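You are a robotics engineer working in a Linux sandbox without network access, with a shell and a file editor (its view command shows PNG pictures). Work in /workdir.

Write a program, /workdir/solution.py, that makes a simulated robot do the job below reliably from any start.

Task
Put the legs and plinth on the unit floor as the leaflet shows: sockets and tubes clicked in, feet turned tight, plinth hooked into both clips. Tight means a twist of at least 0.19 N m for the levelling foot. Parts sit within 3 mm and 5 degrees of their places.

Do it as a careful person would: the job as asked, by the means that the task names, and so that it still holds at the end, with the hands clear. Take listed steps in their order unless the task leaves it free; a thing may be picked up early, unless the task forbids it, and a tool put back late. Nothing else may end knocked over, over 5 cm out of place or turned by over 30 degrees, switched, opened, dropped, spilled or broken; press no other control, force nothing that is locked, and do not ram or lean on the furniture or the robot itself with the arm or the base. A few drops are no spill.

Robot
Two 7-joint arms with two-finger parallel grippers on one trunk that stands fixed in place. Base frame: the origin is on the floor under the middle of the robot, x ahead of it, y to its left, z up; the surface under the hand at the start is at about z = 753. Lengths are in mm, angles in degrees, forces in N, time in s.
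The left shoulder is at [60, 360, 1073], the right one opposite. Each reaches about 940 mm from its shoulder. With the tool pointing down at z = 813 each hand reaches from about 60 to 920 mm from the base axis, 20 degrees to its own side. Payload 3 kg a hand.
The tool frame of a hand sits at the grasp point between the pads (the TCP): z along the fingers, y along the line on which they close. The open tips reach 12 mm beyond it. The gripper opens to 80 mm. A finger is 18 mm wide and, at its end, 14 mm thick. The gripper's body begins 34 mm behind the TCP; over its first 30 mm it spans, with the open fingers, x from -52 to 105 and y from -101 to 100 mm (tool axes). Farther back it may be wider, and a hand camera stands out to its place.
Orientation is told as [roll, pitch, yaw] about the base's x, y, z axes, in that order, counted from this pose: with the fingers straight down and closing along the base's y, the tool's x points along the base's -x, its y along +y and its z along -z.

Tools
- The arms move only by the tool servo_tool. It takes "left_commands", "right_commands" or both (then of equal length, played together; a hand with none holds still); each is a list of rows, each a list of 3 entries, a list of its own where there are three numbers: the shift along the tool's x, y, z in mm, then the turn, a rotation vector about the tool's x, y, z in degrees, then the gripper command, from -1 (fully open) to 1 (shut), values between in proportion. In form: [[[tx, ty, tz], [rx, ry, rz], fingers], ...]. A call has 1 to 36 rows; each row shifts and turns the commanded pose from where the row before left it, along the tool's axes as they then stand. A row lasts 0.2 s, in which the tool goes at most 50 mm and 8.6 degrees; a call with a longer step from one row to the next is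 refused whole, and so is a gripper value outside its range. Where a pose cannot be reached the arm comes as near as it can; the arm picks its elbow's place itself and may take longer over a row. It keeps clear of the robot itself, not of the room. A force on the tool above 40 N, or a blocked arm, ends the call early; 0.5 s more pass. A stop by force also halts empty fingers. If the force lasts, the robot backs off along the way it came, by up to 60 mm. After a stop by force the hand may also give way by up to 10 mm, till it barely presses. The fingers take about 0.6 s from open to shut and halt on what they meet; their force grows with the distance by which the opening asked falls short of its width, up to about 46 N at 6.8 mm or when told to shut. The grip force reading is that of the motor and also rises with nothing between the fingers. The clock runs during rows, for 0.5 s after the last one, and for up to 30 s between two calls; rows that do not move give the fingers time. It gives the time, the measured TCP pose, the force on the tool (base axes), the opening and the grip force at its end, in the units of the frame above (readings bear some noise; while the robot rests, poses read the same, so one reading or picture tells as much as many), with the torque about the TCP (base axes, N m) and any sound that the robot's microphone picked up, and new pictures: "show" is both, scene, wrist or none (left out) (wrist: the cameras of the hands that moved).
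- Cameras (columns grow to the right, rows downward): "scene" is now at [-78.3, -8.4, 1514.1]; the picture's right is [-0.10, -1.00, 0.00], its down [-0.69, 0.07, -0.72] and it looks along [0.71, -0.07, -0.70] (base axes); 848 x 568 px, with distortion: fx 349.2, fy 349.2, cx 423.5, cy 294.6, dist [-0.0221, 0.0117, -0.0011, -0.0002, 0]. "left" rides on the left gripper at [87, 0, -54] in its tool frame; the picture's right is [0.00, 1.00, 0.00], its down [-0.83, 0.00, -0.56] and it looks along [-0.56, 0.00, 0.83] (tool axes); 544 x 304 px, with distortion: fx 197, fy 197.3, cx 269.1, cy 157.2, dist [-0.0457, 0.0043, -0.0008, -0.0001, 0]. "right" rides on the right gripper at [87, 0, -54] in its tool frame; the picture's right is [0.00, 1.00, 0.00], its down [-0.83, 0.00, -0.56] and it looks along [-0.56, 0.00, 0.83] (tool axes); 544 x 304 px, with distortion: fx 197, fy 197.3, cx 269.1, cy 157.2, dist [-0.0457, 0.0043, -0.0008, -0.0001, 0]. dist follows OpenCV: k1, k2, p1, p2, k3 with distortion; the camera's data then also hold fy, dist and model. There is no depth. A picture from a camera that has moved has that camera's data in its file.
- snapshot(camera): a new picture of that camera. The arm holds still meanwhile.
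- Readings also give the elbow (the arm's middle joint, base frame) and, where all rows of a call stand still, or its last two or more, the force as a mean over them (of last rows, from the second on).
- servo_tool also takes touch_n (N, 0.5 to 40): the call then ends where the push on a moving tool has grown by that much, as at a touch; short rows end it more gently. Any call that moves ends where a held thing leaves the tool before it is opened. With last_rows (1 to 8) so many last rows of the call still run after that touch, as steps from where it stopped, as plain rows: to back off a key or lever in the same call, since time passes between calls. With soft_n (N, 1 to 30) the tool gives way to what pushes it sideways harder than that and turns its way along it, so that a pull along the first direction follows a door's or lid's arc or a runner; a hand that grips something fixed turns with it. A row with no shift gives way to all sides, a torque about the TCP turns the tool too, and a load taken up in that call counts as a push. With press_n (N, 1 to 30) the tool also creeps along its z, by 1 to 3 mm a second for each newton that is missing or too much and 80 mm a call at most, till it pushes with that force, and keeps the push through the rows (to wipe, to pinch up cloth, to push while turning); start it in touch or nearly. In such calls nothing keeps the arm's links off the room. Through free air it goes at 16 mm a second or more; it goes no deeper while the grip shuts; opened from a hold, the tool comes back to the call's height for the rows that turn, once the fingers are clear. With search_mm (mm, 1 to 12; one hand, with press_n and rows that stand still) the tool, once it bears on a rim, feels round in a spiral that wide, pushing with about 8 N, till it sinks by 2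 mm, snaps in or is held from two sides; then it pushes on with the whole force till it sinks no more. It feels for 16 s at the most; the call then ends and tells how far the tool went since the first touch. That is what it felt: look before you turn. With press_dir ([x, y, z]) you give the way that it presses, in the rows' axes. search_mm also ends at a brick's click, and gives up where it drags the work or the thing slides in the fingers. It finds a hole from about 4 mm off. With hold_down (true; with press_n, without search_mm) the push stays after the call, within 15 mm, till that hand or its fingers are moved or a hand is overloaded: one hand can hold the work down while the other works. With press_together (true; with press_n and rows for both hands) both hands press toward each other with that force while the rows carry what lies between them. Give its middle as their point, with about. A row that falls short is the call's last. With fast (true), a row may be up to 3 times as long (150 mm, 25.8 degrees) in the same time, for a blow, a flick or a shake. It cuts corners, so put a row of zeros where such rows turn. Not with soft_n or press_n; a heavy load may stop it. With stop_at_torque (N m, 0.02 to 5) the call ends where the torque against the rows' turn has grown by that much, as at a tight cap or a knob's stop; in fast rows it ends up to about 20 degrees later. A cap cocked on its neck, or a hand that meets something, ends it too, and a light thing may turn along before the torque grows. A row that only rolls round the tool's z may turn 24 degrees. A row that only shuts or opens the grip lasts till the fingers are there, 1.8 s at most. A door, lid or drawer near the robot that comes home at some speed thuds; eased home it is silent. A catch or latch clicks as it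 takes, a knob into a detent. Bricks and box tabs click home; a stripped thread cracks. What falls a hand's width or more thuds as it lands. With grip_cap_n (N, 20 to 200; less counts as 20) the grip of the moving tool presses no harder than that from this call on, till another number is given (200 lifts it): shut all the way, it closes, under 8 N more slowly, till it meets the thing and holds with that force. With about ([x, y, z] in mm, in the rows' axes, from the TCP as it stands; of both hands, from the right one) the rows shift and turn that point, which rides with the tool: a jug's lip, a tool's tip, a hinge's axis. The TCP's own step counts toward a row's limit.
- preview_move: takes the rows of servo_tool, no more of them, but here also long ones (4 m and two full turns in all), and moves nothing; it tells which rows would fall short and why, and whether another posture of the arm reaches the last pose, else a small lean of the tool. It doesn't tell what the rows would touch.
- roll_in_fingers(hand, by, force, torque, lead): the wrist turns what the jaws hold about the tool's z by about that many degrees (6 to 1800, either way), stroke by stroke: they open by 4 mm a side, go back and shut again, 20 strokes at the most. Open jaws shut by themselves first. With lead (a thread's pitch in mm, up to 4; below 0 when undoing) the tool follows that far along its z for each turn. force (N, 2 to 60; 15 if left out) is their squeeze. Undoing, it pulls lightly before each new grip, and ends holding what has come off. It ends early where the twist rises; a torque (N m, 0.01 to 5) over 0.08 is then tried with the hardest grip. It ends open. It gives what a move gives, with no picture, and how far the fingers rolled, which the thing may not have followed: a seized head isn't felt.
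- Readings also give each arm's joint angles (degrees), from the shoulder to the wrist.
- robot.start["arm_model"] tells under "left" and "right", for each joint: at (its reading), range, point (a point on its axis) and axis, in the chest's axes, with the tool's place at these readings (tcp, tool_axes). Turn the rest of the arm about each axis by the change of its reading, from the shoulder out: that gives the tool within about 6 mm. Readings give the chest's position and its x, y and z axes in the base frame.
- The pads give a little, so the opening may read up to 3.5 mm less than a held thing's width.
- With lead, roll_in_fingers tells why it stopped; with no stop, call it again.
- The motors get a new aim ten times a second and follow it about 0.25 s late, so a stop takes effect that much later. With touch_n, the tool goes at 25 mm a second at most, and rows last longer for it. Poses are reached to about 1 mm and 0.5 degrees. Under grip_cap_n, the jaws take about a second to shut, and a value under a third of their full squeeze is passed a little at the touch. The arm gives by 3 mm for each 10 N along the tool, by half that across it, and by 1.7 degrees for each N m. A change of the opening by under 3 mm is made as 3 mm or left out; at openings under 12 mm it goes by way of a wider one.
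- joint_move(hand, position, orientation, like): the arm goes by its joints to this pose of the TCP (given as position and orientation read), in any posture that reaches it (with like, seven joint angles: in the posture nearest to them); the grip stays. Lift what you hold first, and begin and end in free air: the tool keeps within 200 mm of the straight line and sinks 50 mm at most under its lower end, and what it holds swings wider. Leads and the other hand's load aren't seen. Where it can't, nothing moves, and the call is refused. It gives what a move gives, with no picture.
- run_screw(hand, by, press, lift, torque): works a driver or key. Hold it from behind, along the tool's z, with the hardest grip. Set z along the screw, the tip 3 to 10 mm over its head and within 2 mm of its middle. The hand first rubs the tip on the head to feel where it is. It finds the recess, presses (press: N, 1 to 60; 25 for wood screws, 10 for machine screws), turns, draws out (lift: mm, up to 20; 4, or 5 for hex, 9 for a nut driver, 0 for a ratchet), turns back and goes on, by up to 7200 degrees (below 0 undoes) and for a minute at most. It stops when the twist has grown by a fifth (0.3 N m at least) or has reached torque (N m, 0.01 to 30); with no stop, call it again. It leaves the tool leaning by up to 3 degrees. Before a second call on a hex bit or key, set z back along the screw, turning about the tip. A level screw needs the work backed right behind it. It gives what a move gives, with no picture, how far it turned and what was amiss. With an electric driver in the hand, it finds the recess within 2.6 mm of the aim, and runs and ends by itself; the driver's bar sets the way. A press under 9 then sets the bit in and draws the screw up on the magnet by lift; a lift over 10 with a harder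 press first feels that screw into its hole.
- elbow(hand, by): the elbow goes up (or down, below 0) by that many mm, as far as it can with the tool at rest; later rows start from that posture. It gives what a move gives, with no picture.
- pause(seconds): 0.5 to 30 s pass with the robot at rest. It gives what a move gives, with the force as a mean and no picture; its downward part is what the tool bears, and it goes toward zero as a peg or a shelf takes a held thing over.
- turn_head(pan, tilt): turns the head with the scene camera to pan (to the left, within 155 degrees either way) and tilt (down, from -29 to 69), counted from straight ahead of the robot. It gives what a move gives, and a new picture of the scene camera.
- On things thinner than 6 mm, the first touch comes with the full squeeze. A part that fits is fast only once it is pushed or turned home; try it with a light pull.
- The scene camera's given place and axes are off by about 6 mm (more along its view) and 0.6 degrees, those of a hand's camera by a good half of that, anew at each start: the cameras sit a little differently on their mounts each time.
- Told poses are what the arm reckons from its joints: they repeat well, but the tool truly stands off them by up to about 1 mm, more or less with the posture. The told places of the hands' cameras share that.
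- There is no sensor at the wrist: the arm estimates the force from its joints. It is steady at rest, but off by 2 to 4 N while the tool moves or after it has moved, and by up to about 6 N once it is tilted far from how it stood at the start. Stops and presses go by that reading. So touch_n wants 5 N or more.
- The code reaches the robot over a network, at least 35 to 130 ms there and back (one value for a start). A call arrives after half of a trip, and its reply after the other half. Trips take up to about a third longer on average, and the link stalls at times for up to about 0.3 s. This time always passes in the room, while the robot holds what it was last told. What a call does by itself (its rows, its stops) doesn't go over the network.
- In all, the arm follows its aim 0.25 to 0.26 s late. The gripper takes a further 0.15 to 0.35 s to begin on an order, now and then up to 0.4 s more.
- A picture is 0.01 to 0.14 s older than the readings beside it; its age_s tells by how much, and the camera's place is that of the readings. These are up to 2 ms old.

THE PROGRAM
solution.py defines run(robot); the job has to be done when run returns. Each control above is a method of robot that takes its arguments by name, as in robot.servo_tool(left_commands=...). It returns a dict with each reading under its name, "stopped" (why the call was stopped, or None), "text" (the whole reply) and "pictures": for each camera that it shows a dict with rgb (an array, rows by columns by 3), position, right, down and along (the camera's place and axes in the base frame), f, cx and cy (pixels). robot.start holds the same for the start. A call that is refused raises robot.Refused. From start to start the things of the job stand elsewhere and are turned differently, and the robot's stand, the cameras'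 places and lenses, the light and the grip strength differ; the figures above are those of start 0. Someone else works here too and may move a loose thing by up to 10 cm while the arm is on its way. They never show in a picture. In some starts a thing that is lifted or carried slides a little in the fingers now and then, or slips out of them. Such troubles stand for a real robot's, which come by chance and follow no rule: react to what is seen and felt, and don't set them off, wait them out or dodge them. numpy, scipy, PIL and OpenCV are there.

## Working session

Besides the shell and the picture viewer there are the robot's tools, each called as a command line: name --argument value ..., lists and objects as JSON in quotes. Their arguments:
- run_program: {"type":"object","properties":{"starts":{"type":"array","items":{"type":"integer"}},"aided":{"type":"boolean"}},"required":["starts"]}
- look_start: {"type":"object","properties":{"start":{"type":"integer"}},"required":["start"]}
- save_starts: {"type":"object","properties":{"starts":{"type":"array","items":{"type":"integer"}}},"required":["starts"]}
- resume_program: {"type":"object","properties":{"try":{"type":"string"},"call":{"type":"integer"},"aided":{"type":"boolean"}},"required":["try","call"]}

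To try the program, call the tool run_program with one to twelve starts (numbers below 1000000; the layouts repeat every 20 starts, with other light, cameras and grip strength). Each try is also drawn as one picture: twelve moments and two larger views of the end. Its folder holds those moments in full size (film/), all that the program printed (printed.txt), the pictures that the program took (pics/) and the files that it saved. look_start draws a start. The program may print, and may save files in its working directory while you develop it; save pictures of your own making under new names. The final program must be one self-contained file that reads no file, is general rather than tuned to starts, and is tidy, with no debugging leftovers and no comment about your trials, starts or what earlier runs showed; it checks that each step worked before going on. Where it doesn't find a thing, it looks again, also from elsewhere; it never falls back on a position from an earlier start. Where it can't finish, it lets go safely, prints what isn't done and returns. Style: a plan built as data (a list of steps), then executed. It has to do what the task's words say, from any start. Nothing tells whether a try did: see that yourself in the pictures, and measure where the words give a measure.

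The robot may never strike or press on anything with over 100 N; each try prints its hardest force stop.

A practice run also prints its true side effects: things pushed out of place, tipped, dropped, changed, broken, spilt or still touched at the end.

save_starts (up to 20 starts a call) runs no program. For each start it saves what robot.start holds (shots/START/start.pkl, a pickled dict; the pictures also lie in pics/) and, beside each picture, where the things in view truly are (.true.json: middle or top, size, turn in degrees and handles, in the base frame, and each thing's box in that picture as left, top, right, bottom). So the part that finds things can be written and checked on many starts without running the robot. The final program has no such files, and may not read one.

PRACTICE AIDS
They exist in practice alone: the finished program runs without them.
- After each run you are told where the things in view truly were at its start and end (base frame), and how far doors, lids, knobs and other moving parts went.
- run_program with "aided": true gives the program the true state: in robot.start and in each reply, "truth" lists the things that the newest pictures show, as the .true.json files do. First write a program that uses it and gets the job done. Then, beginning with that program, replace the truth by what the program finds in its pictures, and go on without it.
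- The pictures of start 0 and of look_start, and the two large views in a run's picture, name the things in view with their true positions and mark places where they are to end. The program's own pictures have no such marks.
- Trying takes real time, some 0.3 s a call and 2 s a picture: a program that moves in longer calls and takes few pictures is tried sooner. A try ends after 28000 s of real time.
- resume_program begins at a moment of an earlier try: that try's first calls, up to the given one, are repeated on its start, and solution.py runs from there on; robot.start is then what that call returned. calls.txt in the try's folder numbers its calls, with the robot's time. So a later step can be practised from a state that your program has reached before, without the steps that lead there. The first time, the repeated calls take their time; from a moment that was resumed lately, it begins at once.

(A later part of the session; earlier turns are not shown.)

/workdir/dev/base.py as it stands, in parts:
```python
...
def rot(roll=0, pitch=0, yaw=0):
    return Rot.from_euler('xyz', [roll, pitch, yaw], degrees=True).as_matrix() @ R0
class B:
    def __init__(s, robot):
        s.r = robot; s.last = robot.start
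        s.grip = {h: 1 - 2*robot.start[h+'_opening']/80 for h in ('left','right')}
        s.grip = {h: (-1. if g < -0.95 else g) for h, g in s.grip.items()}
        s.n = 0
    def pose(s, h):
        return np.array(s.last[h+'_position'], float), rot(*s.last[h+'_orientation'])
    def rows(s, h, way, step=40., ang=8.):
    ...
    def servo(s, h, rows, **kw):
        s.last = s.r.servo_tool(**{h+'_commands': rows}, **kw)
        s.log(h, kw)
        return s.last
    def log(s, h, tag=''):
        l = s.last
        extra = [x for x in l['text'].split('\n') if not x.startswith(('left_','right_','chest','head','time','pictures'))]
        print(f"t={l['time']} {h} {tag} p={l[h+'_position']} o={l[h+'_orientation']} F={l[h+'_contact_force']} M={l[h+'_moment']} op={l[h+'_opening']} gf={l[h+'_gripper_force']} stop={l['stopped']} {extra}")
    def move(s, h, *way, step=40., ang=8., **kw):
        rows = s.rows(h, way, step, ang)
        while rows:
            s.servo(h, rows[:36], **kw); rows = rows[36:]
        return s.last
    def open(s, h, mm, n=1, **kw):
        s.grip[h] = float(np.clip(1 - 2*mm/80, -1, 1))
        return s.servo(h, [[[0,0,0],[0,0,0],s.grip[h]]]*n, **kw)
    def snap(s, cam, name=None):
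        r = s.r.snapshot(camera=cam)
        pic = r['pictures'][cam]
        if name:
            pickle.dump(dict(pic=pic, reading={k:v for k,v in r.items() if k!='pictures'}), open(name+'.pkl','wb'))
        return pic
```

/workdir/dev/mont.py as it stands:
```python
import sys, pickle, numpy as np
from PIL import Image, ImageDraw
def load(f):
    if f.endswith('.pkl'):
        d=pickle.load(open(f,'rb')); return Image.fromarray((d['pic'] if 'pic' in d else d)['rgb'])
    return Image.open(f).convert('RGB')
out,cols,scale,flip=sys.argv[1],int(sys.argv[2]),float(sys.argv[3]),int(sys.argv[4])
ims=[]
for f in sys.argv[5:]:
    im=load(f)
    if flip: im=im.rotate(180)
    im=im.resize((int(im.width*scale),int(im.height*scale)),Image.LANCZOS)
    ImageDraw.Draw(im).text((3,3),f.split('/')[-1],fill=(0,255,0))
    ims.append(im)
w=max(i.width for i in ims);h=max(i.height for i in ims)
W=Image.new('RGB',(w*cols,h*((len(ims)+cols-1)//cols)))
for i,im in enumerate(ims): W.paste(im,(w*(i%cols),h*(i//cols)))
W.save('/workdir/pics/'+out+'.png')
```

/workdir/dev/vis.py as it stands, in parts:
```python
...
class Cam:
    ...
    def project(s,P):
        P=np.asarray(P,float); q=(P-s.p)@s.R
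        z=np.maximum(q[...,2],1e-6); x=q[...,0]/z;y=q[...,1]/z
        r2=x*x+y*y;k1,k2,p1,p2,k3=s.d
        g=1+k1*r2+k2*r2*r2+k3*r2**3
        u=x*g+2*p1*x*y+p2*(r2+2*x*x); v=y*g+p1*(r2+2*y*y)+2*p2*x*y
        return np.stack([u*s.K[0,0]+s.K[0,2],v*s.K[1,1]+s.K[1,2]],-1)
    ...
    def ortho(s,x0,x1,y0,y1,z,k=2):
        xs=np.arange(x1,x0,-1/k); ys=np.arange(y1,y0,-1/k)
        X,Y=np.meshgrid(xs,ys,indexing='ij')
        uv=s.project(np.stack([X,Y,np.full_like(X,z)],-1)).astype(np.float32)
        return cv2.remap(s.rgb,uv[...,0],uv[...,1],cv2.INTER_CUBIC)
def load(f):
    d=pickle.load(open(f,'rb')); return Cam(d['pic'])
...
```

run_program --starts '[0]'

```text
start 0: the program ran to its end; ended at 67 s after 102 calls; force stops 0; side effects: none; picture: runs/004_start0/film.png
truly, at the start (base frame, mm): plinth clip middle [699.0, -390.0, 766.0], turned -103.0 degrees; plinth clip middle [797.0, -378.0, 766.0], turned -102.0 degrees; plinth board middle [725.0, -451.0, 807.0], turned -180.0 degrees; leg socket middle [600.0, 202.0, 765.0], turned -90.0 degrees; leg tube middle [600.0, -300.0, 785.0], turned -90.0 degrees; levelling foot middle [600.0, 292.0, 769.0], turned -90.0 degrees; leg socket middle [685.0, 202.0, 765.0], turned -90.0 degrees; leg tube middle [685.0, -300.0, 785.0], turned -90.0 degrees; levelling foot middle [685.0, 292.0, 769.0], turned -90.0 degrees; leg socket middle [770.0, 202.0, 765.0], turned -90.0 degrees; leg tube middle [770.0, -300.0, 785.0], turned -90.0 degrees; levelling foot middle [770.0, 292.0, 769.0], turned -90.0 degrees; leg socket middle [855.0, 202.0, 765.0], turned -90.0 degrees; leg tube middle [855.0, -300.0, 785.0], turned -90.0 degrees; levelling foot middle [855.0, 292.0, 769.0], turned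 -90.0 degrees
truly, at the end (base frame, mm): plinth clip middle [699.0, -390.0, 766.0], turned -103.0 degrees; plinth clip middle [797.0, -378.0, 766.0], turned -102.0 degrees; plinth board middle [725.0, -451.0, 807.0], turned -180.0 degrees; leg socket middle [600.0, 202.0, 765.0], turned -90.0 degrees; leg tube middle [600.0, -300.0, 785.0], turned -90.0 degrees; levelling foot middle [600.0, 292.0, 769.0], turned -90.0 degrees; leg socket middle [685.0, 202.0, 765.0], turned -90.0 degrees; leg tube middle [685.0, -300.0, 785.0], turned -90.0 degrees; levelling foot middle [685.0, 292.0, 769.0], turned -90.0 degrees; leg socket middle [770.0, 202.0, 765.0], turned -90.0 degrees; leg tube middle [770.0, -300.0, 785.0], turned -90.0 degrees; levelling foot middle [770.0, 292.0, 769.0], turned -90.0 degrees; leg socket middle [855.0, 202.0, 765.0], turned -90.0 degrees; leg tube middle [855.0, -300.0, 785.0], turned -90.0 degrees; levelling foot middle [855.0, 292.0, 769.0], turned -90.0 degrees
5] o=[0.1, 0.0, -100.3] F=[0.0, -1.0, -1.8] M=[-0.14, -0.04, -0.02] op=80.0 gf=0.0 stop=None ["left joints allow a turn about the tool's z of: [170.0, -190.0]"]
t=47.7 left {} p=[640.0, -19.8, 919.5] o=[0.1, -0.1, -100.1] F=[0.0, -1.0, -1.9] M=[-0.09, -0.06, 0.01] op=80.0 gf=0.1 stop=None ["left joints allow a turn about the tool's z of: [170.0, -190.0]"]
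t=48.5 left {} p=[640.0, -19.8, 919.5] o=[0.1, -0.1, -100.1] F=[-0.1, -0.9, -1.9] M=[-0.09, -0.05, 0.01] op=80.0 gf=0.0 stop=None ["left joints allow a turn about the tool's z of: [170.0, -190.0]"]
t=53.6 left {} p=[640.6, 40.0, 918.7] o=[0.2, -0.1, 70.3] F=[0.0, -2.0, -0.8] M=[-0.08, -0.31, 0.06] op=80.0 gf=0.2 stop=None ["left joints allow a turn about the tool's z of: [340.0, -50.0]"]
t=54.4 left {} p=[640.4, 39.7, 918.8] o=[0.2, -0.1, 70.0] F=[0.0, -1.8, -0.6] M=[0.05, -0.05, 0.11] op=80.0 gf=0.0 stop=None ["left joints allow a turn about the tool's z of: [340.0, -50.0]"]
t=55.2 left {} p=[640.4, 39.7, 918.8] o=[0.2, -0.1, 70.0] F=[0.0, -1.8, -0.7] M=[0.03, -0.06, 0.12] op=80.0 gf=0.0 stop=None ["left joints allow a turn about the tool's z of: [340.0, -50.0]"]
t=57.7 left {} p=[600.1, -59.6, 900.4] o=[-0.2, -10.0, -0.3] F=[-1.0, 1.4, -0.2] M=[-0.42, -0.21, -0.09] op=80.0 gf=0.0 stop=None ["left joints allow a turn about the tool's z of: [280.0, -110.0]"]
t=58.5 left {} p=[600.0, -59.6, 900.4] o=[-0.3, -9.9, -0.1] F=[-1.2, 1.4, 0.1] M=[-0.42, -0.21, -0.09] op=80.0 gf=0.0 stop=None ["left joints allow a turn about the tool's z of: [280.0, -110.0]"]
t=59.4 left {} p=[600.0, -59.6, 900.4] o=[-0.3, -9.9, -0.1] F=[-1.2, 1.4, 0.1] M=[-0.4, -0.22, -0.11] op=80.0 gf=0.1 stop=None ["left joints allow a turn about the tool's z of: [280.0, -110.0]"]
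t=61.2 left {} p=[639.2, 0.3, 1020.8] o=[0.3, -0.1, -40.3] F=[-1.0, -1.6, -0.4] M=[0.12, -0.3, 0.1] op=80.0 gf=0.0 stop=None ["left joints allow a turn about the tool's z of: [220.0, -130.0]"]
t=62.0 left {} p=[639.3, 0.1, 1020.6] o=[0.4, -0.1, -40.1] F=[-0.9, -1.4, -0.3] M=[0.18, -0.28, 0.13] op=80.0 gf=0.1 stop=None ["left joints allow a turn about the tool's z of: [220.0, -130.0]"]
t=62.8 left {} p=[639.3, 0.1, 1020.7] o=[0.4, -0.1, -40.1] F=[-1.0, -1.3, -0.4] M=[0.17, -0.27, 0.13] op=80.0 gf=0.0 stop=None ["left joints allow a turn about the tool's z of: [220.0, -130.0]"]
t=66.5 left {} p=[499.1, 399.2, 1049.9] o=[-0.3, 0.1, 0.2] F=[-2.3, -1.4, -1.0] M=[-0.08, -0.4, 0.07] op=80.0 gf=0.1 stop=None ["left joints allow a turn about the tool's z of: [210.0, -130.0]"]
```

```bash
cd /workdir/runs/004_start0; head -52 printed.txt | cut -c1-260 | sed 's/Nothing moved.//; s/the arm is stretched/STRETCH/g' | awk 'NR%3!=0 || NR>33' 
```

```text
left [855, 202, 775] tilt0 left hand would fall short: row 1 (row 1: STRETCH; short by 11.0 mm and 0.0 degrees; no clear posture reaches the last pose from here; it does with the tool turned by [-6.0, -29.0, 0.0] degrees about the base axes)
left [855, 202, 775] tilt10 every row is in reach
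left [855, 292, 790] tilt0 every row is in reach
left [855, 292, 790] tilt10 every row is in reach
left [790, 38, 775] tilt0 every row is in reach
left [790, 38, 775] tilt10 every row is in reach
left [790, 38, 855] tilt0 every row is in reach
left [790, 38, 855] tilt10 every row is in reach
left [790, 38, 900] tilt0 every row is in reach
left [790, 38, 900] tilt10 every row is in reach
left [620, -158, 775] tilt0 left hand would fall short: row 1 (row 1: the arm would meet the other arm; short by 152.0 mm and 12.0 degrees; no clear posture reaches the last pose from here; it does with the tool turned by [1.0, -15.0, 0.0] degrees about the ba
left [620, -158, 775] tilt10 left hand would fall short: row 1 (row 1: the arm would meet the other arm; short by 132.0 mm and 11.0 degrees; no clear posture reaches the last pose from here; it does with the tool turned by [-11.0, 10.0, -3.0] degrees about the
right [790, 38, 820] tilt0 right hand would fall short: row 1 (row 1: STRETCH; short by 33.0 mm and 2.0 degrees; no clear posture reaches the last pose from here; it does with the tool turned by [14.0, -26.0, 0.0] degrees about the base axes)
right [790, 38, 820] tilt10 every row is in reach
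right [855, -300, 805] tilt0 every row is in reach
right [855, -300, 805] tilt10 every row is in reach
right [600, 202, 775] tilt0 every row is in reach
right [600, 202, 775] tilt10 every row is in reach
right [600, 292, 790] tilt0 right hand would fall short: row 1 (row 1: the arm would meet the other arm; short by 154.0 mm and 15.0 degrees; no clear posture reaches the last pose from here)
right [600, 292, 790] tilt10 right hand would fall short: row 1 (row 1: STRETCH; short by 14.0 mm and 1.0 degrees; no clear posture reaches the last pose from here)
left [790, -158, 880] tilt0 left hand would fall short: row 1 (row 1: the arm would meet the other arm; short by 153.0 mm and 11.0 degrees; no clear posture reaches the last pose from here)
left [790, -158, 880] tilt10 left hand would fall short: row 1 (row 1: the arm would meet the other arm; short by 141.0 mm and 10.0 degrees; no clear posture reaches the last pose from here)
right [848, -60, 845] phi0 right hand would fall short: row 1 (row 1: STRETCH; short by 44.0 mm and 11.0 degrees; no clear posture reaches the last pose from here)
right [848, -60, 865] phi0 right hand would fall short: row 1 (row 1: STRETCH; short by 43.0 mm and 11.0 degrees; no clear posture reaches the last pose from here)
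right [848, -60, 845] phi30 right hand would fall short: row 1 (row 1: STRETCH; short by 7.0 mm and 2.0 degrees; no clear posture reaches the last pose from here; it does with the tool turned by [0.0, -26.0, -15.0] degrees about the base axes)
right [848, -60, 865] phi30 right hand would fall short: row 1 (row 1: STRETCH; short by 7.0 mm and 2.0 degrees; no clear posture reaches the last pose from here; it does with the tool turned by [0.0, -26.0, -15.0] degrees about the base axes)
right [848, -60, 845] phi50 every row is in reach
right [848, -60, 865] phi50 every row is in reach
right [848, -90, 845] phi0 right hand would fall short: row 1 (row 1: STRETCH; short by 32.0 mm and 8.0 degrees; no clear posture reaches the last pose from here; it does with the tool turned by [0.0, -30.0, 0.0] degrees about the base axes)
right [848, -90, 865] phi0 right hand would fall short: row 1 (row 1: STRETCH; short by 31.0 mm and 8.0 degrees; no clear posture reaches the last pose from here; it does with the tool turned by [0.0, -30.0, 0.0] degrees about the base axes)
right [848, -90, 845] phi30 every row is in reach
right [848, -90, 865] phi30 every row is in reach
right [848, -90, 845] phi50 every row is in reach
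right [848, -90, 865] phi50 every row is in reach
right [848, -120, 845] phi0 right hand would fall short: row 1 (row 1: STRETCH; short by 21.0 mm and 5.0 degrees; no clear posture reaches the last pose from here; it does with the tool turned by [0.0, -30.0, 0.0] degrees about the base axes)
right [848, -120, 865] phi0 right hand would fall short: row 1 (row 1: STRETCH; short by 20.0 mm and 5.0 degrees; no clear posture reaches the last pose from here; it does with the tool turned by [0.0, -30.0, 0.0] degrees about the base axes)
right [848, -120, 845] phi30 every row is in reach
right [848, -120, 865] phi30 every row is in reach
right [848, -120, 845] phi50 every row is in reach
right [848, -120, 865] phi50 every row is in reach
t=6.5 left {} p=[499.8, 400.4, 1050.0] o=[-0.1, -0.2, -0.1] F=[0.4, -2.1, 0.6] M=[-0.04, -0.08, 0.05] op=80.0 gf=0.2 stop=None ["left joints allow a turn about the tool's z of: [250.0, -130.0]"]
```

```bash
cd /workdir/dev; cat > cal.py <<'EOF'
from vis import *
from scipy.optimize import least_squares
from scipy.spatial.transform import Rotation as Rot
from scipy.ndimage import map_coordinates
import copy,sys
def hole(c,xy,z=758,r=7.5):
    g=c.rgb.astype(np.float32).mean(2)
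    xy=np.array(xy,float)
    uv=c.project([*xy,z])
    if not(8<uv[0]<535 and 8<uv[1]<296): return None
    o=c.ortho(xy[0]-25,xy[0]+25,xy[1]-25,xy[1]+25,z,2).astype(np.float32).mean(2)
    m=(o<0.7*np.median(o)).astype(np.uint8)
    n,l,st,ce=cv2.connectedComponentsWithStats(m)
    ok=[i for i in range(1,n) if 450<st[i,4]<1000]
    if len(ok)!=1 or m.sum()>1100: return None
    xy=xy+25-ce[ok[0]][::-1]/2
    a=np.linspace(0,2*np.pi,48,endpoint=False); u=np.c_[np.cos(a),np.sin(a)]
    for it in range(3):
        rs=np.arange(r-4,r+4.01,0.1)
        P=xy+u[:,None]*rs[None,:,None]; uv=c.project(np.concatenate([P,np.full(P.shape[:2]+(1,),z)],-1))
        v=map_coordinates(g,[uv[...,1],uv[...,0]],order=3)
        gr=np.gradient(v,axis=1); w=np.clip(gr-0.5*gr.max(1,keepdims=True),0,None)
        e=(w*rs).sum(1)/w.sum(1)
        E=xy+u*e[:,None]
        s=least_squares(lambda q:np.linalg.norm(E-q[:2],axis=1)-q[2],[*xy,r],loss='soft_l1',f_scale=0.15)
        xy=s.x[:2]
    return c.project([*xy,z]), s.x[2], np.std(s.fun)
def adj(c,q):
    c=copy.copy(c); c.p=c.p+c.R@q[:3]; c.R=c.R@Rot.from_rotvec(q[3:6],degrees=True).as_matrix()
    c.K=c.K.copy(); c.K[0,0]*=1+q[6]; c.K[1,1]*=1+q[6]; return c
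H0=np.array([[620,38],[620,-158],[790,38],[790,-158.]])
def calib(cams,fs=1e-4):
    obs=[(c,j,h[0],h[1:]) for c in cams for j in range(4) for h in [hole(c,H0[j])] if h is not None]
    def res(x):
        H=np.c_[x[7:15].reshape(4,2),np.full(4,x[15])]
        r=[(adj(c,x[:7]).project(H[j])-uv)/0.3 for c,j,uv,_ in obs]
        return np.r_[np.concatenate(r),x[:3]/3,x[3:6]/0.5,x[6]/fs]
    s=least_squares(res,np.r_[np.zeros(7),H0.ravel(),758])
    cov=np.linalg.inv(s.jac.T@s.jac)
    np.set_printoptions(precision=2,suppress=True,linewidth=160)
    print(len(obs),'cam',s.x[:6],s.x[6]*100,'H',s.x[7:],'rms px',np.std(s.fun[:-7])*0.3); print('   sd',np.sqrt(np.diag(cov)), np.mean([o[3] for o in obs],0))
    return s.x,s,obs
if __name__=='__main__':
  for h in ['right','left']:
    cams=[load(f'../runs/{sys.argv[1]}/cal_{h}{i}.pkl') for i in range(6)]
    x,s,obs=calib(cams); calib(cams,0.02)
    print([(cams.index(o[0]),o[1],(r*0.3).round(1).tolist()) for o,r in zip(obs,s.fun[:-7].reshape(-1,2))])
EOF
python3 cal.py 004_start0
```

```text
18 cam [-1.38 -2.27  4.11  0.04 -0.12 -0.03] 0.0001890754473058521 H [ 620.57   36.86  620.56 -159.36  792.87   36.75  792.72 -159.85  758.06] rms px 0.10531660860291961
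   sd [0.67 0.72 1.01 0.13 0.14 0.22 0.   0.53 0.49 0.49 0.48 0.68 0.68 0.68 0.65 0.5 ] [8.04 0.21]
18 cam [-1.42 -2.16  3.28  0.1  -0.11 -0.04] 0.6542362336457055 H [ 620.67   36.74  620.68 -159.22  792.47   36.42  792.36 -159.47  757.86] rms px 0.09748729963971582
   sd [0.67 0.73 1.26 0.14 0.14 0.22 0.01 0.53 0.51 0.5  0.49 0.77 0.73 0.75 0.73 0.53] [8.04 0.21]
[(0, 0, [0.2, -0.1]), (0, 1, [-0.1, 0.1]), (0, 2, [0.1, 0.1]), (0, 3, [0.2, 0.1]), (1, 0, [-0.0, -0.1]), (1, 1, [0.0, -0.2]), (2, 0, [-0.0, 0.0]), (2, 2, [0.0, -0.0]), (3, 1, [0.1, 0.1]), (3, 3, [-0.1, -0.0]), (4, 0, [-0.1, 0.0]), (4, 1, [-0.1, 0.1]), (4, 2, [-0.0, -0.1]), (4, 3, [-0.0, -0.1]), (5, 0, [-0.2, 0.0]), (5, 1, [0.2, 0.2]), (5, 2, [-0.1, -0.0]), (5, 3, [-0.1, -0.1])]
22 cam [-2.84 -2.55 -0.35 -0.07 -0.2  -0.17] 9.899144248151873e-05 H [ 619.03   39.2   619.11 -156.94  791.16   39.21  791.3  -157.14  758.48] rms px 0.11434323649044545
   sd [0.53 1.24 1.84 0.09 0.16 0.21 0.   0.23 0.2  0.74 0.42 0.49 0.71 0.83 0.9  1.96] [7.81 0.22]
22 cam [-2.86 -2.71 -0.55 -0.07 -0.18 -0.2 ] 0.18806252120786293 H [ 619.02   39.2   619.22 -156.94  791.16   39.29  791.33 -157.    758.18] rms px 0.11127189447057341
   sd [0.54 1.3  1.89 0.09 0.17 0.22 0.   0.23 0.2  0.78 0.42 0.49 0.74 0.83 0.97 2.09] [7.81 0.22]
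[(0, 0, [0.1, 0.1]), (0, 1, [-0.2, 0.1]), (0, 2, [0.0, 0.0]), (0, 3, [-0.2, -0.0]), (1, 0, [-0.1, -0.1]), (1, 1, [-0.2, -0.1]), (1, 2, [-0.2, -0.2]), (1, 3, [-0.1, -0.0]), (2, 0, [0.1, 0.0]), (2, 1, [-0.1, 0.0]), (2, 2, [0.1, -0.1]), (2, 3, [-0.0, 0.1]), (3, 0, [0.0, -0.0]), (3, 2, [0.1, 0.0]), (4, 0, [-0.1, -0.1]), (4, 1, [0.2, 0.0]), (4, 2, [-0.1, 0.0]), (4, 3, [0.2, 0.2]), (5, 0, [0.1, 0.0]), (5, 1, [0.3, 0.0]), (5, 2, [0.1, 0.1]), (5, 3, [0.1, -0.0])]
```

```bash
cd /workdir/dev; python3 - <<'EOF'
s=open('base.py').read()
s=s.replace('''if not x.startswith(('left_','right_','chest','head','time','pictures'))]
        print(f"t={l['time']}''','''if not x.startswith(('left_','right_','chest','head','time','pictures')) and 'joints allow' not in x]
        say(f"t={l['time']}''')
s=s.replace("class B:","""def say(*a):
    with open('log.txt','a') as f: print(*a,file=f)
class B:""")
s+='''    def still(s,h,n=1,**kw):
        return s.servo(h,[[[0,0,0],[0,0,0],s.grip[h]]]*n,**kw)
    def fine(s,h,p,R=None):
        s.move(h,(p,R)); R=s.pose(h)[1] if R is None else R
        s.still(h); s.move(h,(p,R))
    def rel(s,h,d,**kw):
        return s.move(h,(s.pose(h)[0]+np.array(d,float),None),**kw)
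    def call(s,name,h,**kw):
        s.last=getattr(s.r,name)(hand=h,**kw); s.log(h,(name,kw)); return s.last
'''
open('base.py','w').write(s)
EOF
cat > e3.py <<'EOF'
def run(robot):
    b = B(robot); L,R='left','right'
    b.move(R,([620,-170,950],rot(0,0,90)),([620,-110,800],rot(0,-30,90)))
    b.move(L,([685,202,860],rot(0,0,90)))
    b.open(L,62)
    b.fine(L,[684,203,800],rot(0,0,90))
    b.snap(L,'s0')
    b.rel(L,[0,0,-19]); b.open(L,0); b.still(L); b.snap(L,'s1')
    b.rel(L,[0,0,40]); b.snap(L,'s2')
    b.fine(L,[619,39.2,802],rot(0,0,90)); b.snap(L,'s3'); b.snap(R,'s3r')
    b.rel(L,[0,0,-12],touch_n=6); b.still(L,2); b.snap(R,'s4r')
    b.still(L,3,press_n=15,search_mm=5);b.still(L,2); b.snap(R,'s5r')
    b.still(L,5,press_n=30);b.still(L,2); b.snap(R,'s6r')
    b.rel(L,[0,0,3],step=1);b.still(L,2)
    b.open(L,70); b.rel(L,[0,0,80]); b.snap(R,'s7r')
    b.move(L,([600,200,900],rot(0,0,0)),([560,160,900],rot(0,0,-90)),([620,150,830],rot(0,-30,-90)))
    b.move(R,([620,-170,900],rot(0,0,90)),([600,-300,900],rot(0,0,0)))
    b.open(R,60)
    b.fine(R,[600.5,-301,840],rot())
    b.rel(R,[0,0,-32]); b.open(R,0); b.still(R); b.snap(R,'t1')
    b.rel(R,[0,0,60])
    b.move(R,([620.6,36.9,870],rot())); b.fine(R,[620.6,36.9,852],rot());b.snap(R,'t2');b.snap(L,'t2l')
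    b.rel(R,[0,0,-30],touch_n=6); b.still(R,2); b.snap(L,'t3l')
    b.still(R,3,press_n=15,search_mm=5);b.still(R,2); b.snap(L,'t4l')
    b.still(R,5,press_n=30);b.still(R,2); b.snap(L,'t5l')
    b.rel(R,[0,0,3],step=1);b.still(R,2)
    b.open(R,70); b.rel(R,[0,0,80]); b.snap(L,'t6l')
    b.move(R,([620,-170,950],rot(0,0,90)),([620,-110,840],rot(0,-30,90)))
    b.move(L,([620,200,900],rot(0,0,-90)),([600,292,860],rot(0,0,0)),([600,292,860],rot(0,0,90)))
    b.fine(L,[599,293,820],rot(0,0,90))
    b.rel(L,[0,0,-29]); b.open(L,0); b.still(L); b.snap(L,'f1')
    b.rel(L,[0,0,110])
    b.fine(L,[619,39.2,900],rot(0,0,90)); b.snap(L,'f2'); b.snap(R,'f2r')
    b.rel(L,[0,0,-30],touch_n=6); b.still(L,2); b.snap(R,'f3r')
    b.still(L,3,press_n=8,search_mm=5);b.still(L,2); b.snap(R,'f4r')
    for i in range(3):
        b.call('roll_in_fingers',L,by=720,force=15,torque=0.25,lead=2.5); b.snap(R,f'f5r{i}')
    b.rel(L,[0,0,80])
EOF
cat base.py e3.py > ../solution.py
```

```text
(no output)
```

run_program --starts '[0]' --aided true

```text
start 0: the program ran to its end; ended at 280 s after 91 calls; force stops 0; side effects: none; picture: runs/005_start0/film.png
truly, at the start (base frame, mm): plinth clip middle [699.0, -390.0, 766.0], turned -103.0 degrees; plinth clip middle [797.0, -378.0, 766.0], turned -102.0 degrees; plinth board middle [725.0, -451.0, 807.0], turned -180.0 degrees; leg socket middle [600.0, 202.0, 765.0], turned -90.0 degrees; leg tube middle [600.0, -300.0, 785.0], turned -90.0 degrees; levelling foot middle [600.0, 292.0, 769.0], turned -90.0 degrees; leg socket middle [685.0, 202.0, 765.0], turned -90.0 degrees; leg tube middle [685.0, -300.0, 785.0], turned -90.0 degrees; levelling foot middle [685.0, 292.0, 769.0], turned -90.0 degrees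; leg socket middle [770.0, 202.0, 765.0], turned -90.0 degrees; leg tube middle [770.0, -300.0, 785.0], turned -90.0 degrees; levelling foot middle [770.0, 292.0, 769.0], turned -90.0 degrees; leg socket middle [855.0, 202.0, 765.0], turned -90.0 degrees; leg tube middle [855.0, -300.0, 785.0], turned -90.0 degrees; levelling foot middle [855.0, 292.0, 769.0], turned -90.0 degrees
truly, at the end (base frame, mm): plinth clip middle [699.0, -390.0, 766.0], turned -103.0 degrees; plinth clip middle [797.0, -378.0, 766.0], turned -102.0 degrees; plinth board middle [725.0, -451.0, 807.0], turned -180.0 degrees; leg socket middle [600.0, 202.0, 765.0], turned -90.0 degrees; leg tube middle [620.0, 38.0, 801.0], turned -101.0 degrees; levelling foot middle [621.0, 38.0, 835.0], turned -87.0 degrees; leg socket middle [620.0, 38.0, 765.0], turned -101.0 degrees; leg tube middle [685.0, -300.0, 785.0], turned -90.0 degrees; levelling foot middle [685.0, 292.0, 769.0], turned -90.0 degrees; leg socket middle [770.0, 202.0, 765.0], turned -90.0 degrees; levelling foot middle [770.0, 292.0, 769.0], turned -90.0 degrees; leg socket middle [855.0, 202.0, 765.0], turned -90.0 degrees; levelling foot middle [855.0, 292.0, 769.0], turned -90.0 degrees; leaflet middle [1034.0, -88.0, 873.0], turned -88.0 degrees
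```

```bash
cd /workdir/runs/005_start0; sed 's/stop=None//; s/, /,/g; s/{} //' log.txt | cut -c1-420 | awk 'NR>5'; python3 ../../dev/mont.py m1 3 1.15 1 s0.pkl s1.pkl s3r.pkl s6r.pkl t1.pkl t2.pkl t2l.pkl t5l.pkl f1.pkl f2r.pkl f4r.pkl f5r2.pkl
```

```text
t=11.6 left p=[683.8,203.3,799.6] o=[0.4,0.4,90.0] F=[-0.7,-0.2,-1.3] M=[-0.2,-0.09,0.19] op=62.0 gf=0.0  []
t=12.5 left p=[684.2,202.8,780.4] o=[0.4,0.3,90.0] F=[-2.1,0.2,-1.7] M=[-0.28,-0.22,0.07] op=62.0 gf=0.0  []
t=14.2 left p=[684.4,203.0,780.8] o=[0.3,0.4,90.0] F=[-1.1,-0.5,-2.4] M=[-0.1,0.0,0.21] op=41.2 gf=46.2  []
t=15.0 left p=[684.4,203.0,780.8] o=[0.3,0.4,90.0] F=[-1.1,-0.5,-2.5] M=[-0.09,0.02,0.23] op=41.2 gf=45.9  []
t=16.1 left p=[683.9,203.1,820.5] o=[0.3,0.3,90.0] F=[-0.7,-1.2,-1.4] M=[-0.04,-0.05,0.14] op=41.2 gf=45.6  []
t=17.9 left p=[618.1,39.4,801.7] o=[-0.2,-0.1,90.0] F=[0.4,-1.4,-0.7] M=[-0.05,-0.01,0.04] op=41.2 gf=45.9  []
t=18.7 left p=[618.8,39.1,801.5] o=[-0.2,-0.1,90.0] F=[0.4,-1.0,-0.5] M=[-0.02,0.13,0.06] op=41.2 gf=46.2  []
t=19.5 left p=[618.7,38.8,802.4] o=[0.3,-0.1,90.0] F=[0.1,-1.0,-0.6] M=[-0.09,0.08,0.02] op=41.2 gf=45.4  []
t=20.8 left {'touch_n': 6} p=[619.8,38.6,791.1] o=[0.1,-0.1,90.1] F=[2.7,1.5,1.1] M=[-0.35,0.0,0.15] op=41.2 gf=46.0  []
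t=21.8 left p=[619.8,38.6,791.1] o=[0.1,-0.1,90.1] F=[3.2,1.3,0.6] M=[-0.36,-0.02,0.13] op=41.2 gf=46.0  []
t=25.1 left {'press_n': 15,'search_mm': 5} p=[620.5,38.9,784.3] o=[0.7,0.1,90.0] F=[2.3,0.1,1.1] M=[-0.2,0.08,-0.02] op=41.2 gf=46.1 stop=stopped in row 3 (left hand): it sank and bears again,or is held from two sides; the commanded pose is now the measured one ['the left tool went since the first touch: [0.8,0.0,-5.2]','stopped in row 3 (left hand): it sank and bears again,or is held from two sides; the commanded po
t=26.1 left p=[620.5,38.9,784.3] o=[0.7,0.1,90.0] F=[1.7,0.1,1.1] M=[-0.22,0.09,-0.03] op=41.2 gf=45.8  []
t=27.8 left {'press_n': 30} p=[620.7,38.8,779.5] o=[0.8,0.2,90.0] F=[-7.2,4.7,24.0] M=[0.01,0.41,0.06] op=41.2 gf=46.7  ['heard: snap']
t=28.9 left p=[620.7,38.8,779.4] o=[0.8,0.2,90.0] F=[-7.6,5.0,24.5] M=[-0.04,0.39,0.08] op=41.2 gf=46.1  []
t=30.2 left p=[620.7,38.8,779.4] o=[0.7,0.2,90.0] F=[-5.3,3.6,19.4] M=[-0.06,0.33,0.06] op=41.2 gf=46.1  []
t=31.2 left p=[620.7,38.8,779.4] o=[0.7,0.2,90.0] F=[-5.3,3.8,19.3] M=[-0.08,0.32,0.07] op=41.2 gf=46.3  []
t=33.2 left p=[620.6,38.8,779.4] o=[0.7,0.2,90.0] F=[1.9,-0.4,1.6] M=[-0.12,0.16,0.08] op=70.1 gf=0.1  []
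t=34.4 left p=[620.5,38.5,851.4] o=[0.7,0.2,90.0] F=[1.3,-0.9,-1.0] M=[-0.36,0.13,0.13] op=70.1 gf=0.0  []
t=40.6 left p=[620.2,149.8,829.8] o=[-0.1,-29.7,-90.2] F=[0.7,-2.4,-0.7] M=[-0.03,0.13,-0.02] op=70.1 gf=0.1  []
t=45.2 right p=[601.3,-299.5,900.8] o=[0.2,-0.1,-0.1] F=[-4.2,-1.5,0.7] M=[0.22,-0.44,-0.04] op=80.0 gf=0.0  []
t=46.4 right p=[601.3,-299.5,900.9] o=[0.2,-0.1,-0.1] F=[-4.2,-1.5,0.7] M=[0.22,-0.44,-0.03] op=60.1 gf=0.2  []
t=47.4 right p=[600.0,-301.8,839.9] o=[-0.3,0.0,-0.1] F=[-2.5,-1.8,0.7] M=[0.29,-0.19,0.01] op=60.1 gf=0.0  []
t=48.2 right p=[599.9,-301.9,840.0] o=[-0.3,0.0,-0.1] F=[-2.8,-1.6,0.4] M=[0.26,-0.19,0.02] op=60.1 gf=0.0  []
t=49.0 right p=[600.1,-300.4,840.1] o=[0.2,-0.1,0.4] F=[-1.9,-2.3,-0.8] M=[0.29,-0.2,0.07] op=60.1 gf=0.0  []
t=50.0 right p=[599.9,-300.2,808.1] o=[0.2,-0.1,0.4] F=[-1.8,-1.2,-0.8] M=[0.25,-0.18,0.0] op=60.1 gf=0.1  []
t=51.4 right p=[600.2,-300.3,807.8] o=[0.2,-0.1,0.4] F=[-2.2,-1.7,-0.4] M=[0.27,-0.2,0.0] op=31.9 gf=45.8  []
t=52.2 right p=[600.2,-300.3,807.8] o=[0.2,-0.1,0.4] F=[-2.2,-1.7,-0.1] M=[0.26,-0.21,0.01] op=31.9 gf=45.4  []
t=53.4 right p=[600.8,-300.2,867.2] o=[0.2,0.0,0.4] F=[-3.8,-3.2,-1.1] M=[0.43,-0.29,0.03] op=31.9 gf=45.9  []
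t=55.8 right p=[621.9,36.5,870.4] o=[-0.1,0.1,0.1] F=[-2.9,0.5,-0.3] M=[-0.08,-0.3,0.07] op=31.9 gf=46.0  []
t=56.6 right p=[621.9,36.4,856.6] o=[1.8,-0.2,-0.4] F=[-4.5,-5.9,7.4] M=[1.21,-0.33,0.21] op=31.9 gf=46.4  []
t=57.4 right p=[621.9,36.5,856.7] o=[1.7,-0.2,-0.4] F=[-4.3,-5.8,7.4] M=[1.18,-0.34,0.21] op=31.9 gf=45.9  []
t=58.2 right p=[622.4,36.4,855.0] o=[1.0,-0.5,-0.1] F=[-2.3,-7.9,14.5] M=[1.76,-0.12,0.04] op=31.9 gf=45.6  []
t=59.6 right {'touch_n': 6} p=[622.3,36.0,849.5] o=[1.5,-0.4,0.0] F=[-3.2,-3.1,2.5] M=[0.45,-0.28,0.13] op=31.9 gf=46.3 stop=stopped in row 1 (right hand): the force on the tool changed by as much as was asked (hand on the other arm); the commanded pose now lies on the row's line,as far along as the tool got ["stopped in row 1 (right hand): the force on the tool changed by as much as was asked (hand on the other arm)
t=60.6 right p=[622.1,35.9,850.2] o=[1.6,-0.4,0.0] F=[-2.3,-1.0,-0.4] M=[0.11,-0.21,0.0] op=31.9 gf=46.5  []
t=66.9 right {'press_n': 15,'search_mm': 5} p=[620.8,35.2,824.6] o=[2.6,0.0,-0.2] F=[-4.1,1.1,1.2] M=[-0.13,-0.31,0.09] op=31.9 gf=46.2 stop=stopped in row 3 (right hand): it sank and bears again,or is held from two sides; the commanded pose is now the measured one ['the right tool went since the first touch: [-2.6,-0.7,-18.7]','heard: snap','stopped in row 3 (right hand): it sank and bears again,or is held from two 
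t=67.9 right p=[620.8,35.1,824.6] o=[2.7,0.0,-0.2] F=[-4.0,1.0,0.2] M=[-0.13,-0.34,0.08] op=31.9 gf=45.6  []
t=69.6 right {'press_n': 30} p=[622.1,36.3,823.8] o=[3.0,-0.1,-0.1] F=[-15.2,-8.6,29.7] M=[0.04,-0.22,0.12] op=31.9 gf=46.4  []
t=70.6 right p=[622.1,36.3,823.8] o=[3.0,-0.2,-0.1] F=[-15.3,-8.8,29.7] M=[0.05,-0.26,0.13] op=31.9 gf=46.2  []
t=71.9 right p=[622.1,36.3,823.8] o=[3.0,-0.3,-0.2] F=[-10.2,-5.8,23.8] M=[0.1,-0.19,0.07] op=31.9 gf=46.1  []
t=72.9 right p=[622.1,36.2,823.8] o=[3.0,-0.3,-0.2] F=[-10.2,-6.0,23.8] M=[0.11,-0.19,0.07] op=31.9 gf=46.1  []
t=74.5 right p=[622.1,35.7,823.7] o=[3.3,-0.4,-0.3] F=[-3.3,-1.5,0.1] M=[0.15,-0.18,-0.07] op=70.1 gf=0.1  []
t=75.5 right p=[622.6,35.9,891.4] o=[3.3,0.1,-0.4] F=[-4.0,0.2,0.5] M=[0.03,-0.31,0.03] op=70.1 gf=0.1  []
t=79.4 right p=[619.9,-110.2,840.4] o=[-0.1,-30.0,90.3] F=[-3.4,-1.5,0.5] M=[0.14,-0.36,-0.14] op=70.1 gf=0.1  []
t=85.6 left p=[600.6,292.1,860.9] o=[0.0,0.0,90.2] F=[-0.9,1.5,-1.3] M=[-0.31,-0.19,-0.1] op=70.1 gf=0.0  []
t=86.7 left p=[598.6,292.6,819.9] o=[0.0,0.0,90.0] F=[-1.7,-0.8,-0.7] M=[-0.16,-0.32,0.06] op=70.1 gf=0.1  []
t=87.5 left p=[598.6,292.6,820.0] o=[0.0,0.0,90.0] F=[-1.5,-0.8,-1.0] M=[-0.14,-0.31,0.07] op=70.1 gf=0.1  []
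t=88.3 left p=[598.6,292.6,820.0] o=[0.0,0.0,90.0] F=[-1.5,-0.7,-1.0] M=[-0.13,-0.29,0.05] op=70.1 gf=0.1  []
t=89.1 left p=[598.6,293.1,791.1] o=[0.0,0.0,90.0] F=[-1.6,1.2,0.4] M=[-0.32,-0.08,0.15] op=70.1 gf=0.1  []
t=90.8 left p=[598.8,293.1,790.6] o=[0.0,0.0,90.0] F=[-1.1,1.2,0.1] M=[-0.32,0.01,0.07] op=53.6 gf=45.8  []
t=91.6 left p=[598.8,293.1,790.6] o=[0.0,0.0,90.0] F=[-1.1,1.3,0.1] M=[-0.34,0.02,0.08] op=53.6 gf=45.7  []
t=92.9 left p=[598.2,293.8,900.8] o=[0.0,-0.1,90.0] F=[-1.2,-3.1,-2.5] M=[0.17,-0.17,0.08] op=53.6 gf=46.4  []
t=94.9 left p=[618.8,38.2,900.5] o=[-0.1,-0.1,90.0] F=[-1.2,-0.2,-1.8] M=[-0.11,-0.31,-0.01] op=53.6 gf=45.9  []
t=95.7 left p=[618.8,38.3,900.1] o=[0.0,0.0,90.0] F=[-1.0,-0.5,-2.5] M=[-0.07,-0.28,-0.09] op=53.6 gf=45.5  []
t=96.5 left p=[618.9,39.6,899.8] o=[0.0,0.0,90.0] F=[-0.9,-1.1,-2.6] M=[-0.01,-0.18,0.16] op=53.6 gf=46.1  []
t=98.5 left {'touch_n': 6} p=[619.5,38.9,870.0] o=[0.0,0.0,90.0] F=[-1.6,-1.3,1.2] M=[-0.05,-0.14,0.2] op=53.6 gf=45.5  []
t=99.5 left p=[619.5,39.0,869.6] o=[0.0,0.0,90.0] F=[-1.6,-1.2,1.0] M=[-0.05,-0.15,0.2] op=53.6 gf=45.6  []
t=116.8 left {'press_n': 8,'search_mm': 5} p=[620.6,36.3,868.5] o=[0.6,-0.2,91.6] F=[-4.3,3.9,4.6] M=[0.21,0.14,-0.06] op=53.6 gf=46.2  ['the left tool went since the first touch: [1.5,-2.6,-0.1]']
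t=117.8 left p=[620.5,36.3,868.5] o=[0.5,-0.1,91.6] F=[-4.4,4.0,4.4] M=[0.2,0.14,-0.06] op=53.6 gf=46.1  []
t=161.8 left ('roll_in_fingers',{'by': 720,'force': 15,'torque': 0.25,'lead': 2.5}) p=[619.3,38.0,863.3] o=[-0.4,0.2,-88.8] F=[-0.7,-2.0,-1.0] M=[-0.04,-0.15,-0.03] op=68.8 gf=0.0  ['fingers rolled: 720.0','strokes: 5']
t=216.0 left ('roll_in_fingers',{'by': 720,'force': 15,'torque': 0.25,'lead': 2.5}) p=[620.3,38.4,857.6] o=[-0.6,0.2,-89.5] F=[0.7,0.8,-2.3] M=[-0.43,-0.1,0.06] op=68.8 gf=0.0  ['fingers rolled: 720.0','strokes: 6']
t=278.5 left ('roll_in_fingers',{'by': 720,'force': 15,'torque': 0.25,'lead': 2.5}) p=[621.0,38.9,857.5] o=[-0.5,0.1,-88.6] F=[-2.6,-2.6,-0.1] M=[0.05,-0.25,0.17] op=68.8 gf=0.0  ['fingers rolled: 720.0','strokes: 6']
t=280.1 left p=[621.3,38.9,937.3] o=[-0.7,0.1,-88.7] F=[-0.7,-2.1,-1.5] M=[0.1,-0.23,0.05] op=0.0 gf=35.8  []
```

View /workdir/pics/m1.png

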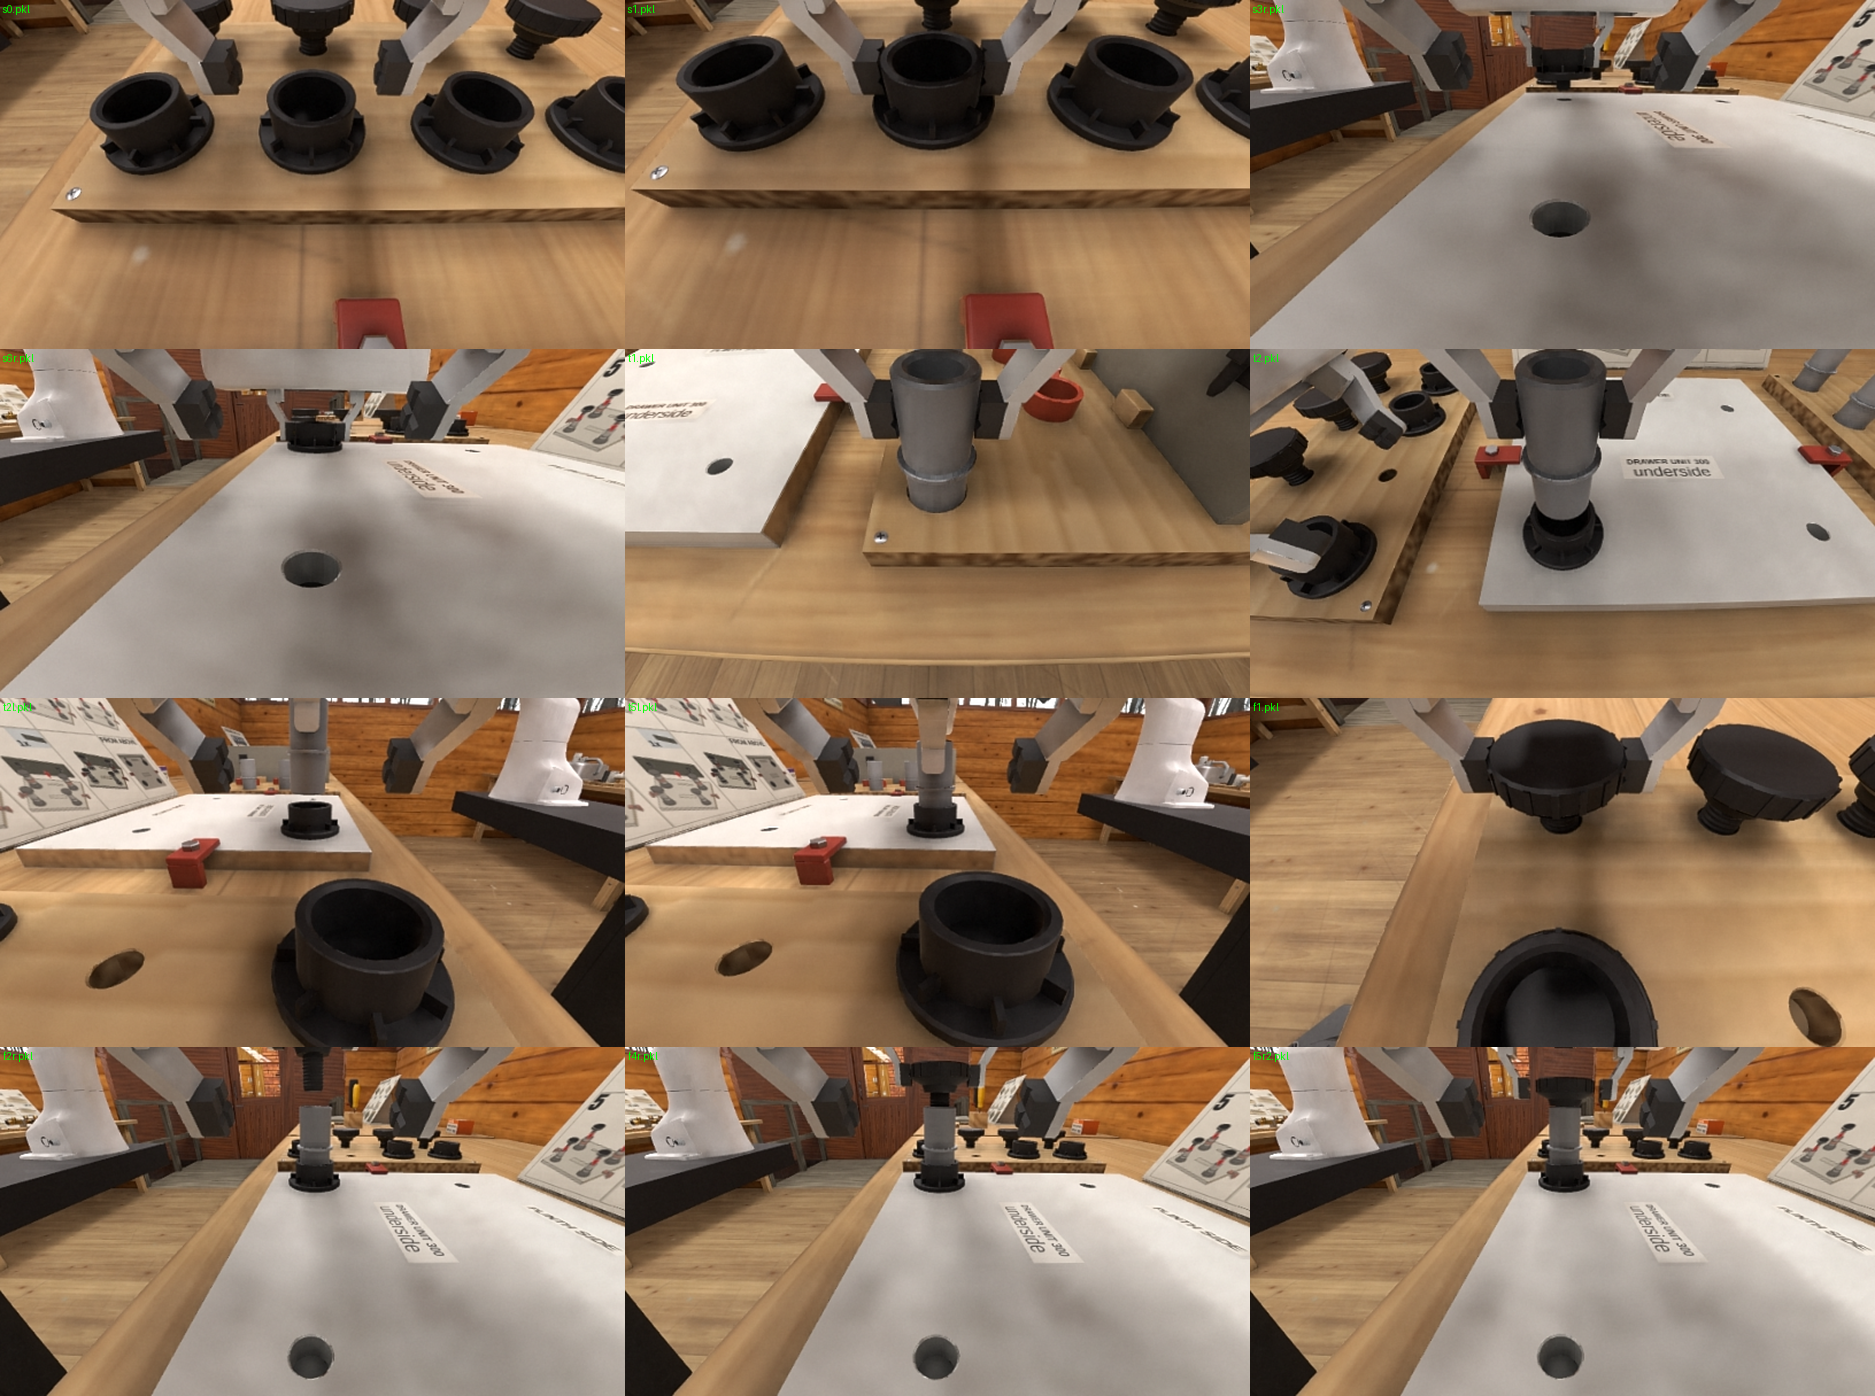

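```bash
cd /workdir/runs/005_start0; tail -9 calls.txt; cd /workdir/dev; cat > e4.py <<'EOF'
def run(robot):
    import time
    b = B(robot); L,R='left','right'
    for i in range(3):
        t=time.time()
        r=b.call('roll_in_fingers',L,by=360,force=15,torque=0.25,lead=2.); b.snap(R,f'f5r{i}')
        say(time.time()-t, [x for x in r if not x.startswith(('left','right'))])
        say([(t['name'],t['centre'],t['yaw']) for t in robot.snapshot(camera='right').get('truth',[]) if abs(t['centre'][1]-38)<20])
    b.open(L,0)
    for i in range(6):
        b.servo(L,[[[0,0,0],[0,0,3],1]]); b.still(L,2)
        say([(t['name'],t['centre'],t['yaw']) for t in robot.snapshot(camera='right').get('truth',[]) if abs(t['centre'][1]-38)<20])
    b.open(L,70)
    b.rel(L,[0,0,80])
EOF
cat base.py e4.py > ../solution.py
```

```text
83 117.8 s servo_tool
84 117.9 s snapshot
85 161.8 s roll_in_fingers
86 161.9 s snapshot
87 216.0 s roll_in_fingers
88 216.1 s snapshot
89 278.5 s roll_in_fingers
90 278.6 s snapshot
91 280.1 s servo_tool
```

resume_program --try "005_start0" --call 90 --aided true

```text
start 0: the program ran to its end; ended at 396 s after 30 calls; force stops 0; side effects: none; picture: runs/006_start0/film.png
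truly, at the start (base frame, mm): plinth clip middle [699.0, -390.0, 766.0], turned -103.0 degrees; plinth clip middle [797.0, -378.0, 766.0], turned -102.0 degrees; plinth board middle [725.0, -451.0, 807.0], turned -180.0 degrees; leg socket middle [600.0, 202.0, 765.0], turned -90.0 degrees; leg tube middle [600.0, -300.0, 785.0], turned -90.0 degrees; levelling foot middle [600.0, 292.0, 769.0], turned -90.0 degrees; leg socket middle [685.0, 202.0, 765.0], turned -90.0 degrees; leg tube middle [685.0, -300.0, 785.0], turned -90.0 degrees; levelling foot middle [685.0, 292.0, 769.0], turned -90.0 degrees; leg socket middle [770.0, 202.0, 765.0], turned -90.0 degrees; leg tube middle [770.0, -300.0, 785.0], turned -90.0 degrees; levelling foot middle [770.0, 292.0, 769.0], turned -90.0 degrees; leg socket middle [855.0, 202.0, 765.0], turned -90.0 degrees; leg tube middle [855.0, -300.0, 785.0], turned -90.0 degrees; levelling foot middle [855.0, 292.0, 769.0], turned -90.0 degrees
truly, at the end (base frame, mm): plinth clip middle [699.0, -390.0, 766.0], turned -103.0 degrees; plinth clip middle [797.0, -378.0, 766.0], turned -102.0 degrees; plinth board middle [725.0, -451.0, 807.0], turned -180.0 degrees; leg socket middle [600.0, 202.0, 765.0], turned -90.0 degrees; leg tube middle [621.0, 38.0, 802.0], turned -114.0 degrees; levelling foot middle [622.0, 37.0, 836.0], turned -102.0 degrees; leg socket middle [620.0, 38.0, 766.0], turned -114.0 degrees; leg tube middle [685.0, -300.0, 785.0], turned -90.0 degrees; levelling foot middle [685.0, 292.0, 769.0], turned -90.0 degrees; leg socket middle [770.0, 202.0, 765.0], turned -90.0 degrees; leg tube middle [770.0, -300.0, 785.0], turned -90.0 degrees; levelling foot middle [770.0, 292.0, 769.0], turned -90.0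 degrees; leg socket middle [855.0, 202.0, 765.0], turned -90.0 degrees; leg tube middle [855.0, -300.0, 785.0], turned -90.0 degrees; levelling foot middle [855.0, 292.0, 769.0], turned -90.0 degrees; leaflet middle [1034.0, -88.0, 873.0], turned -88.0 degrees
```

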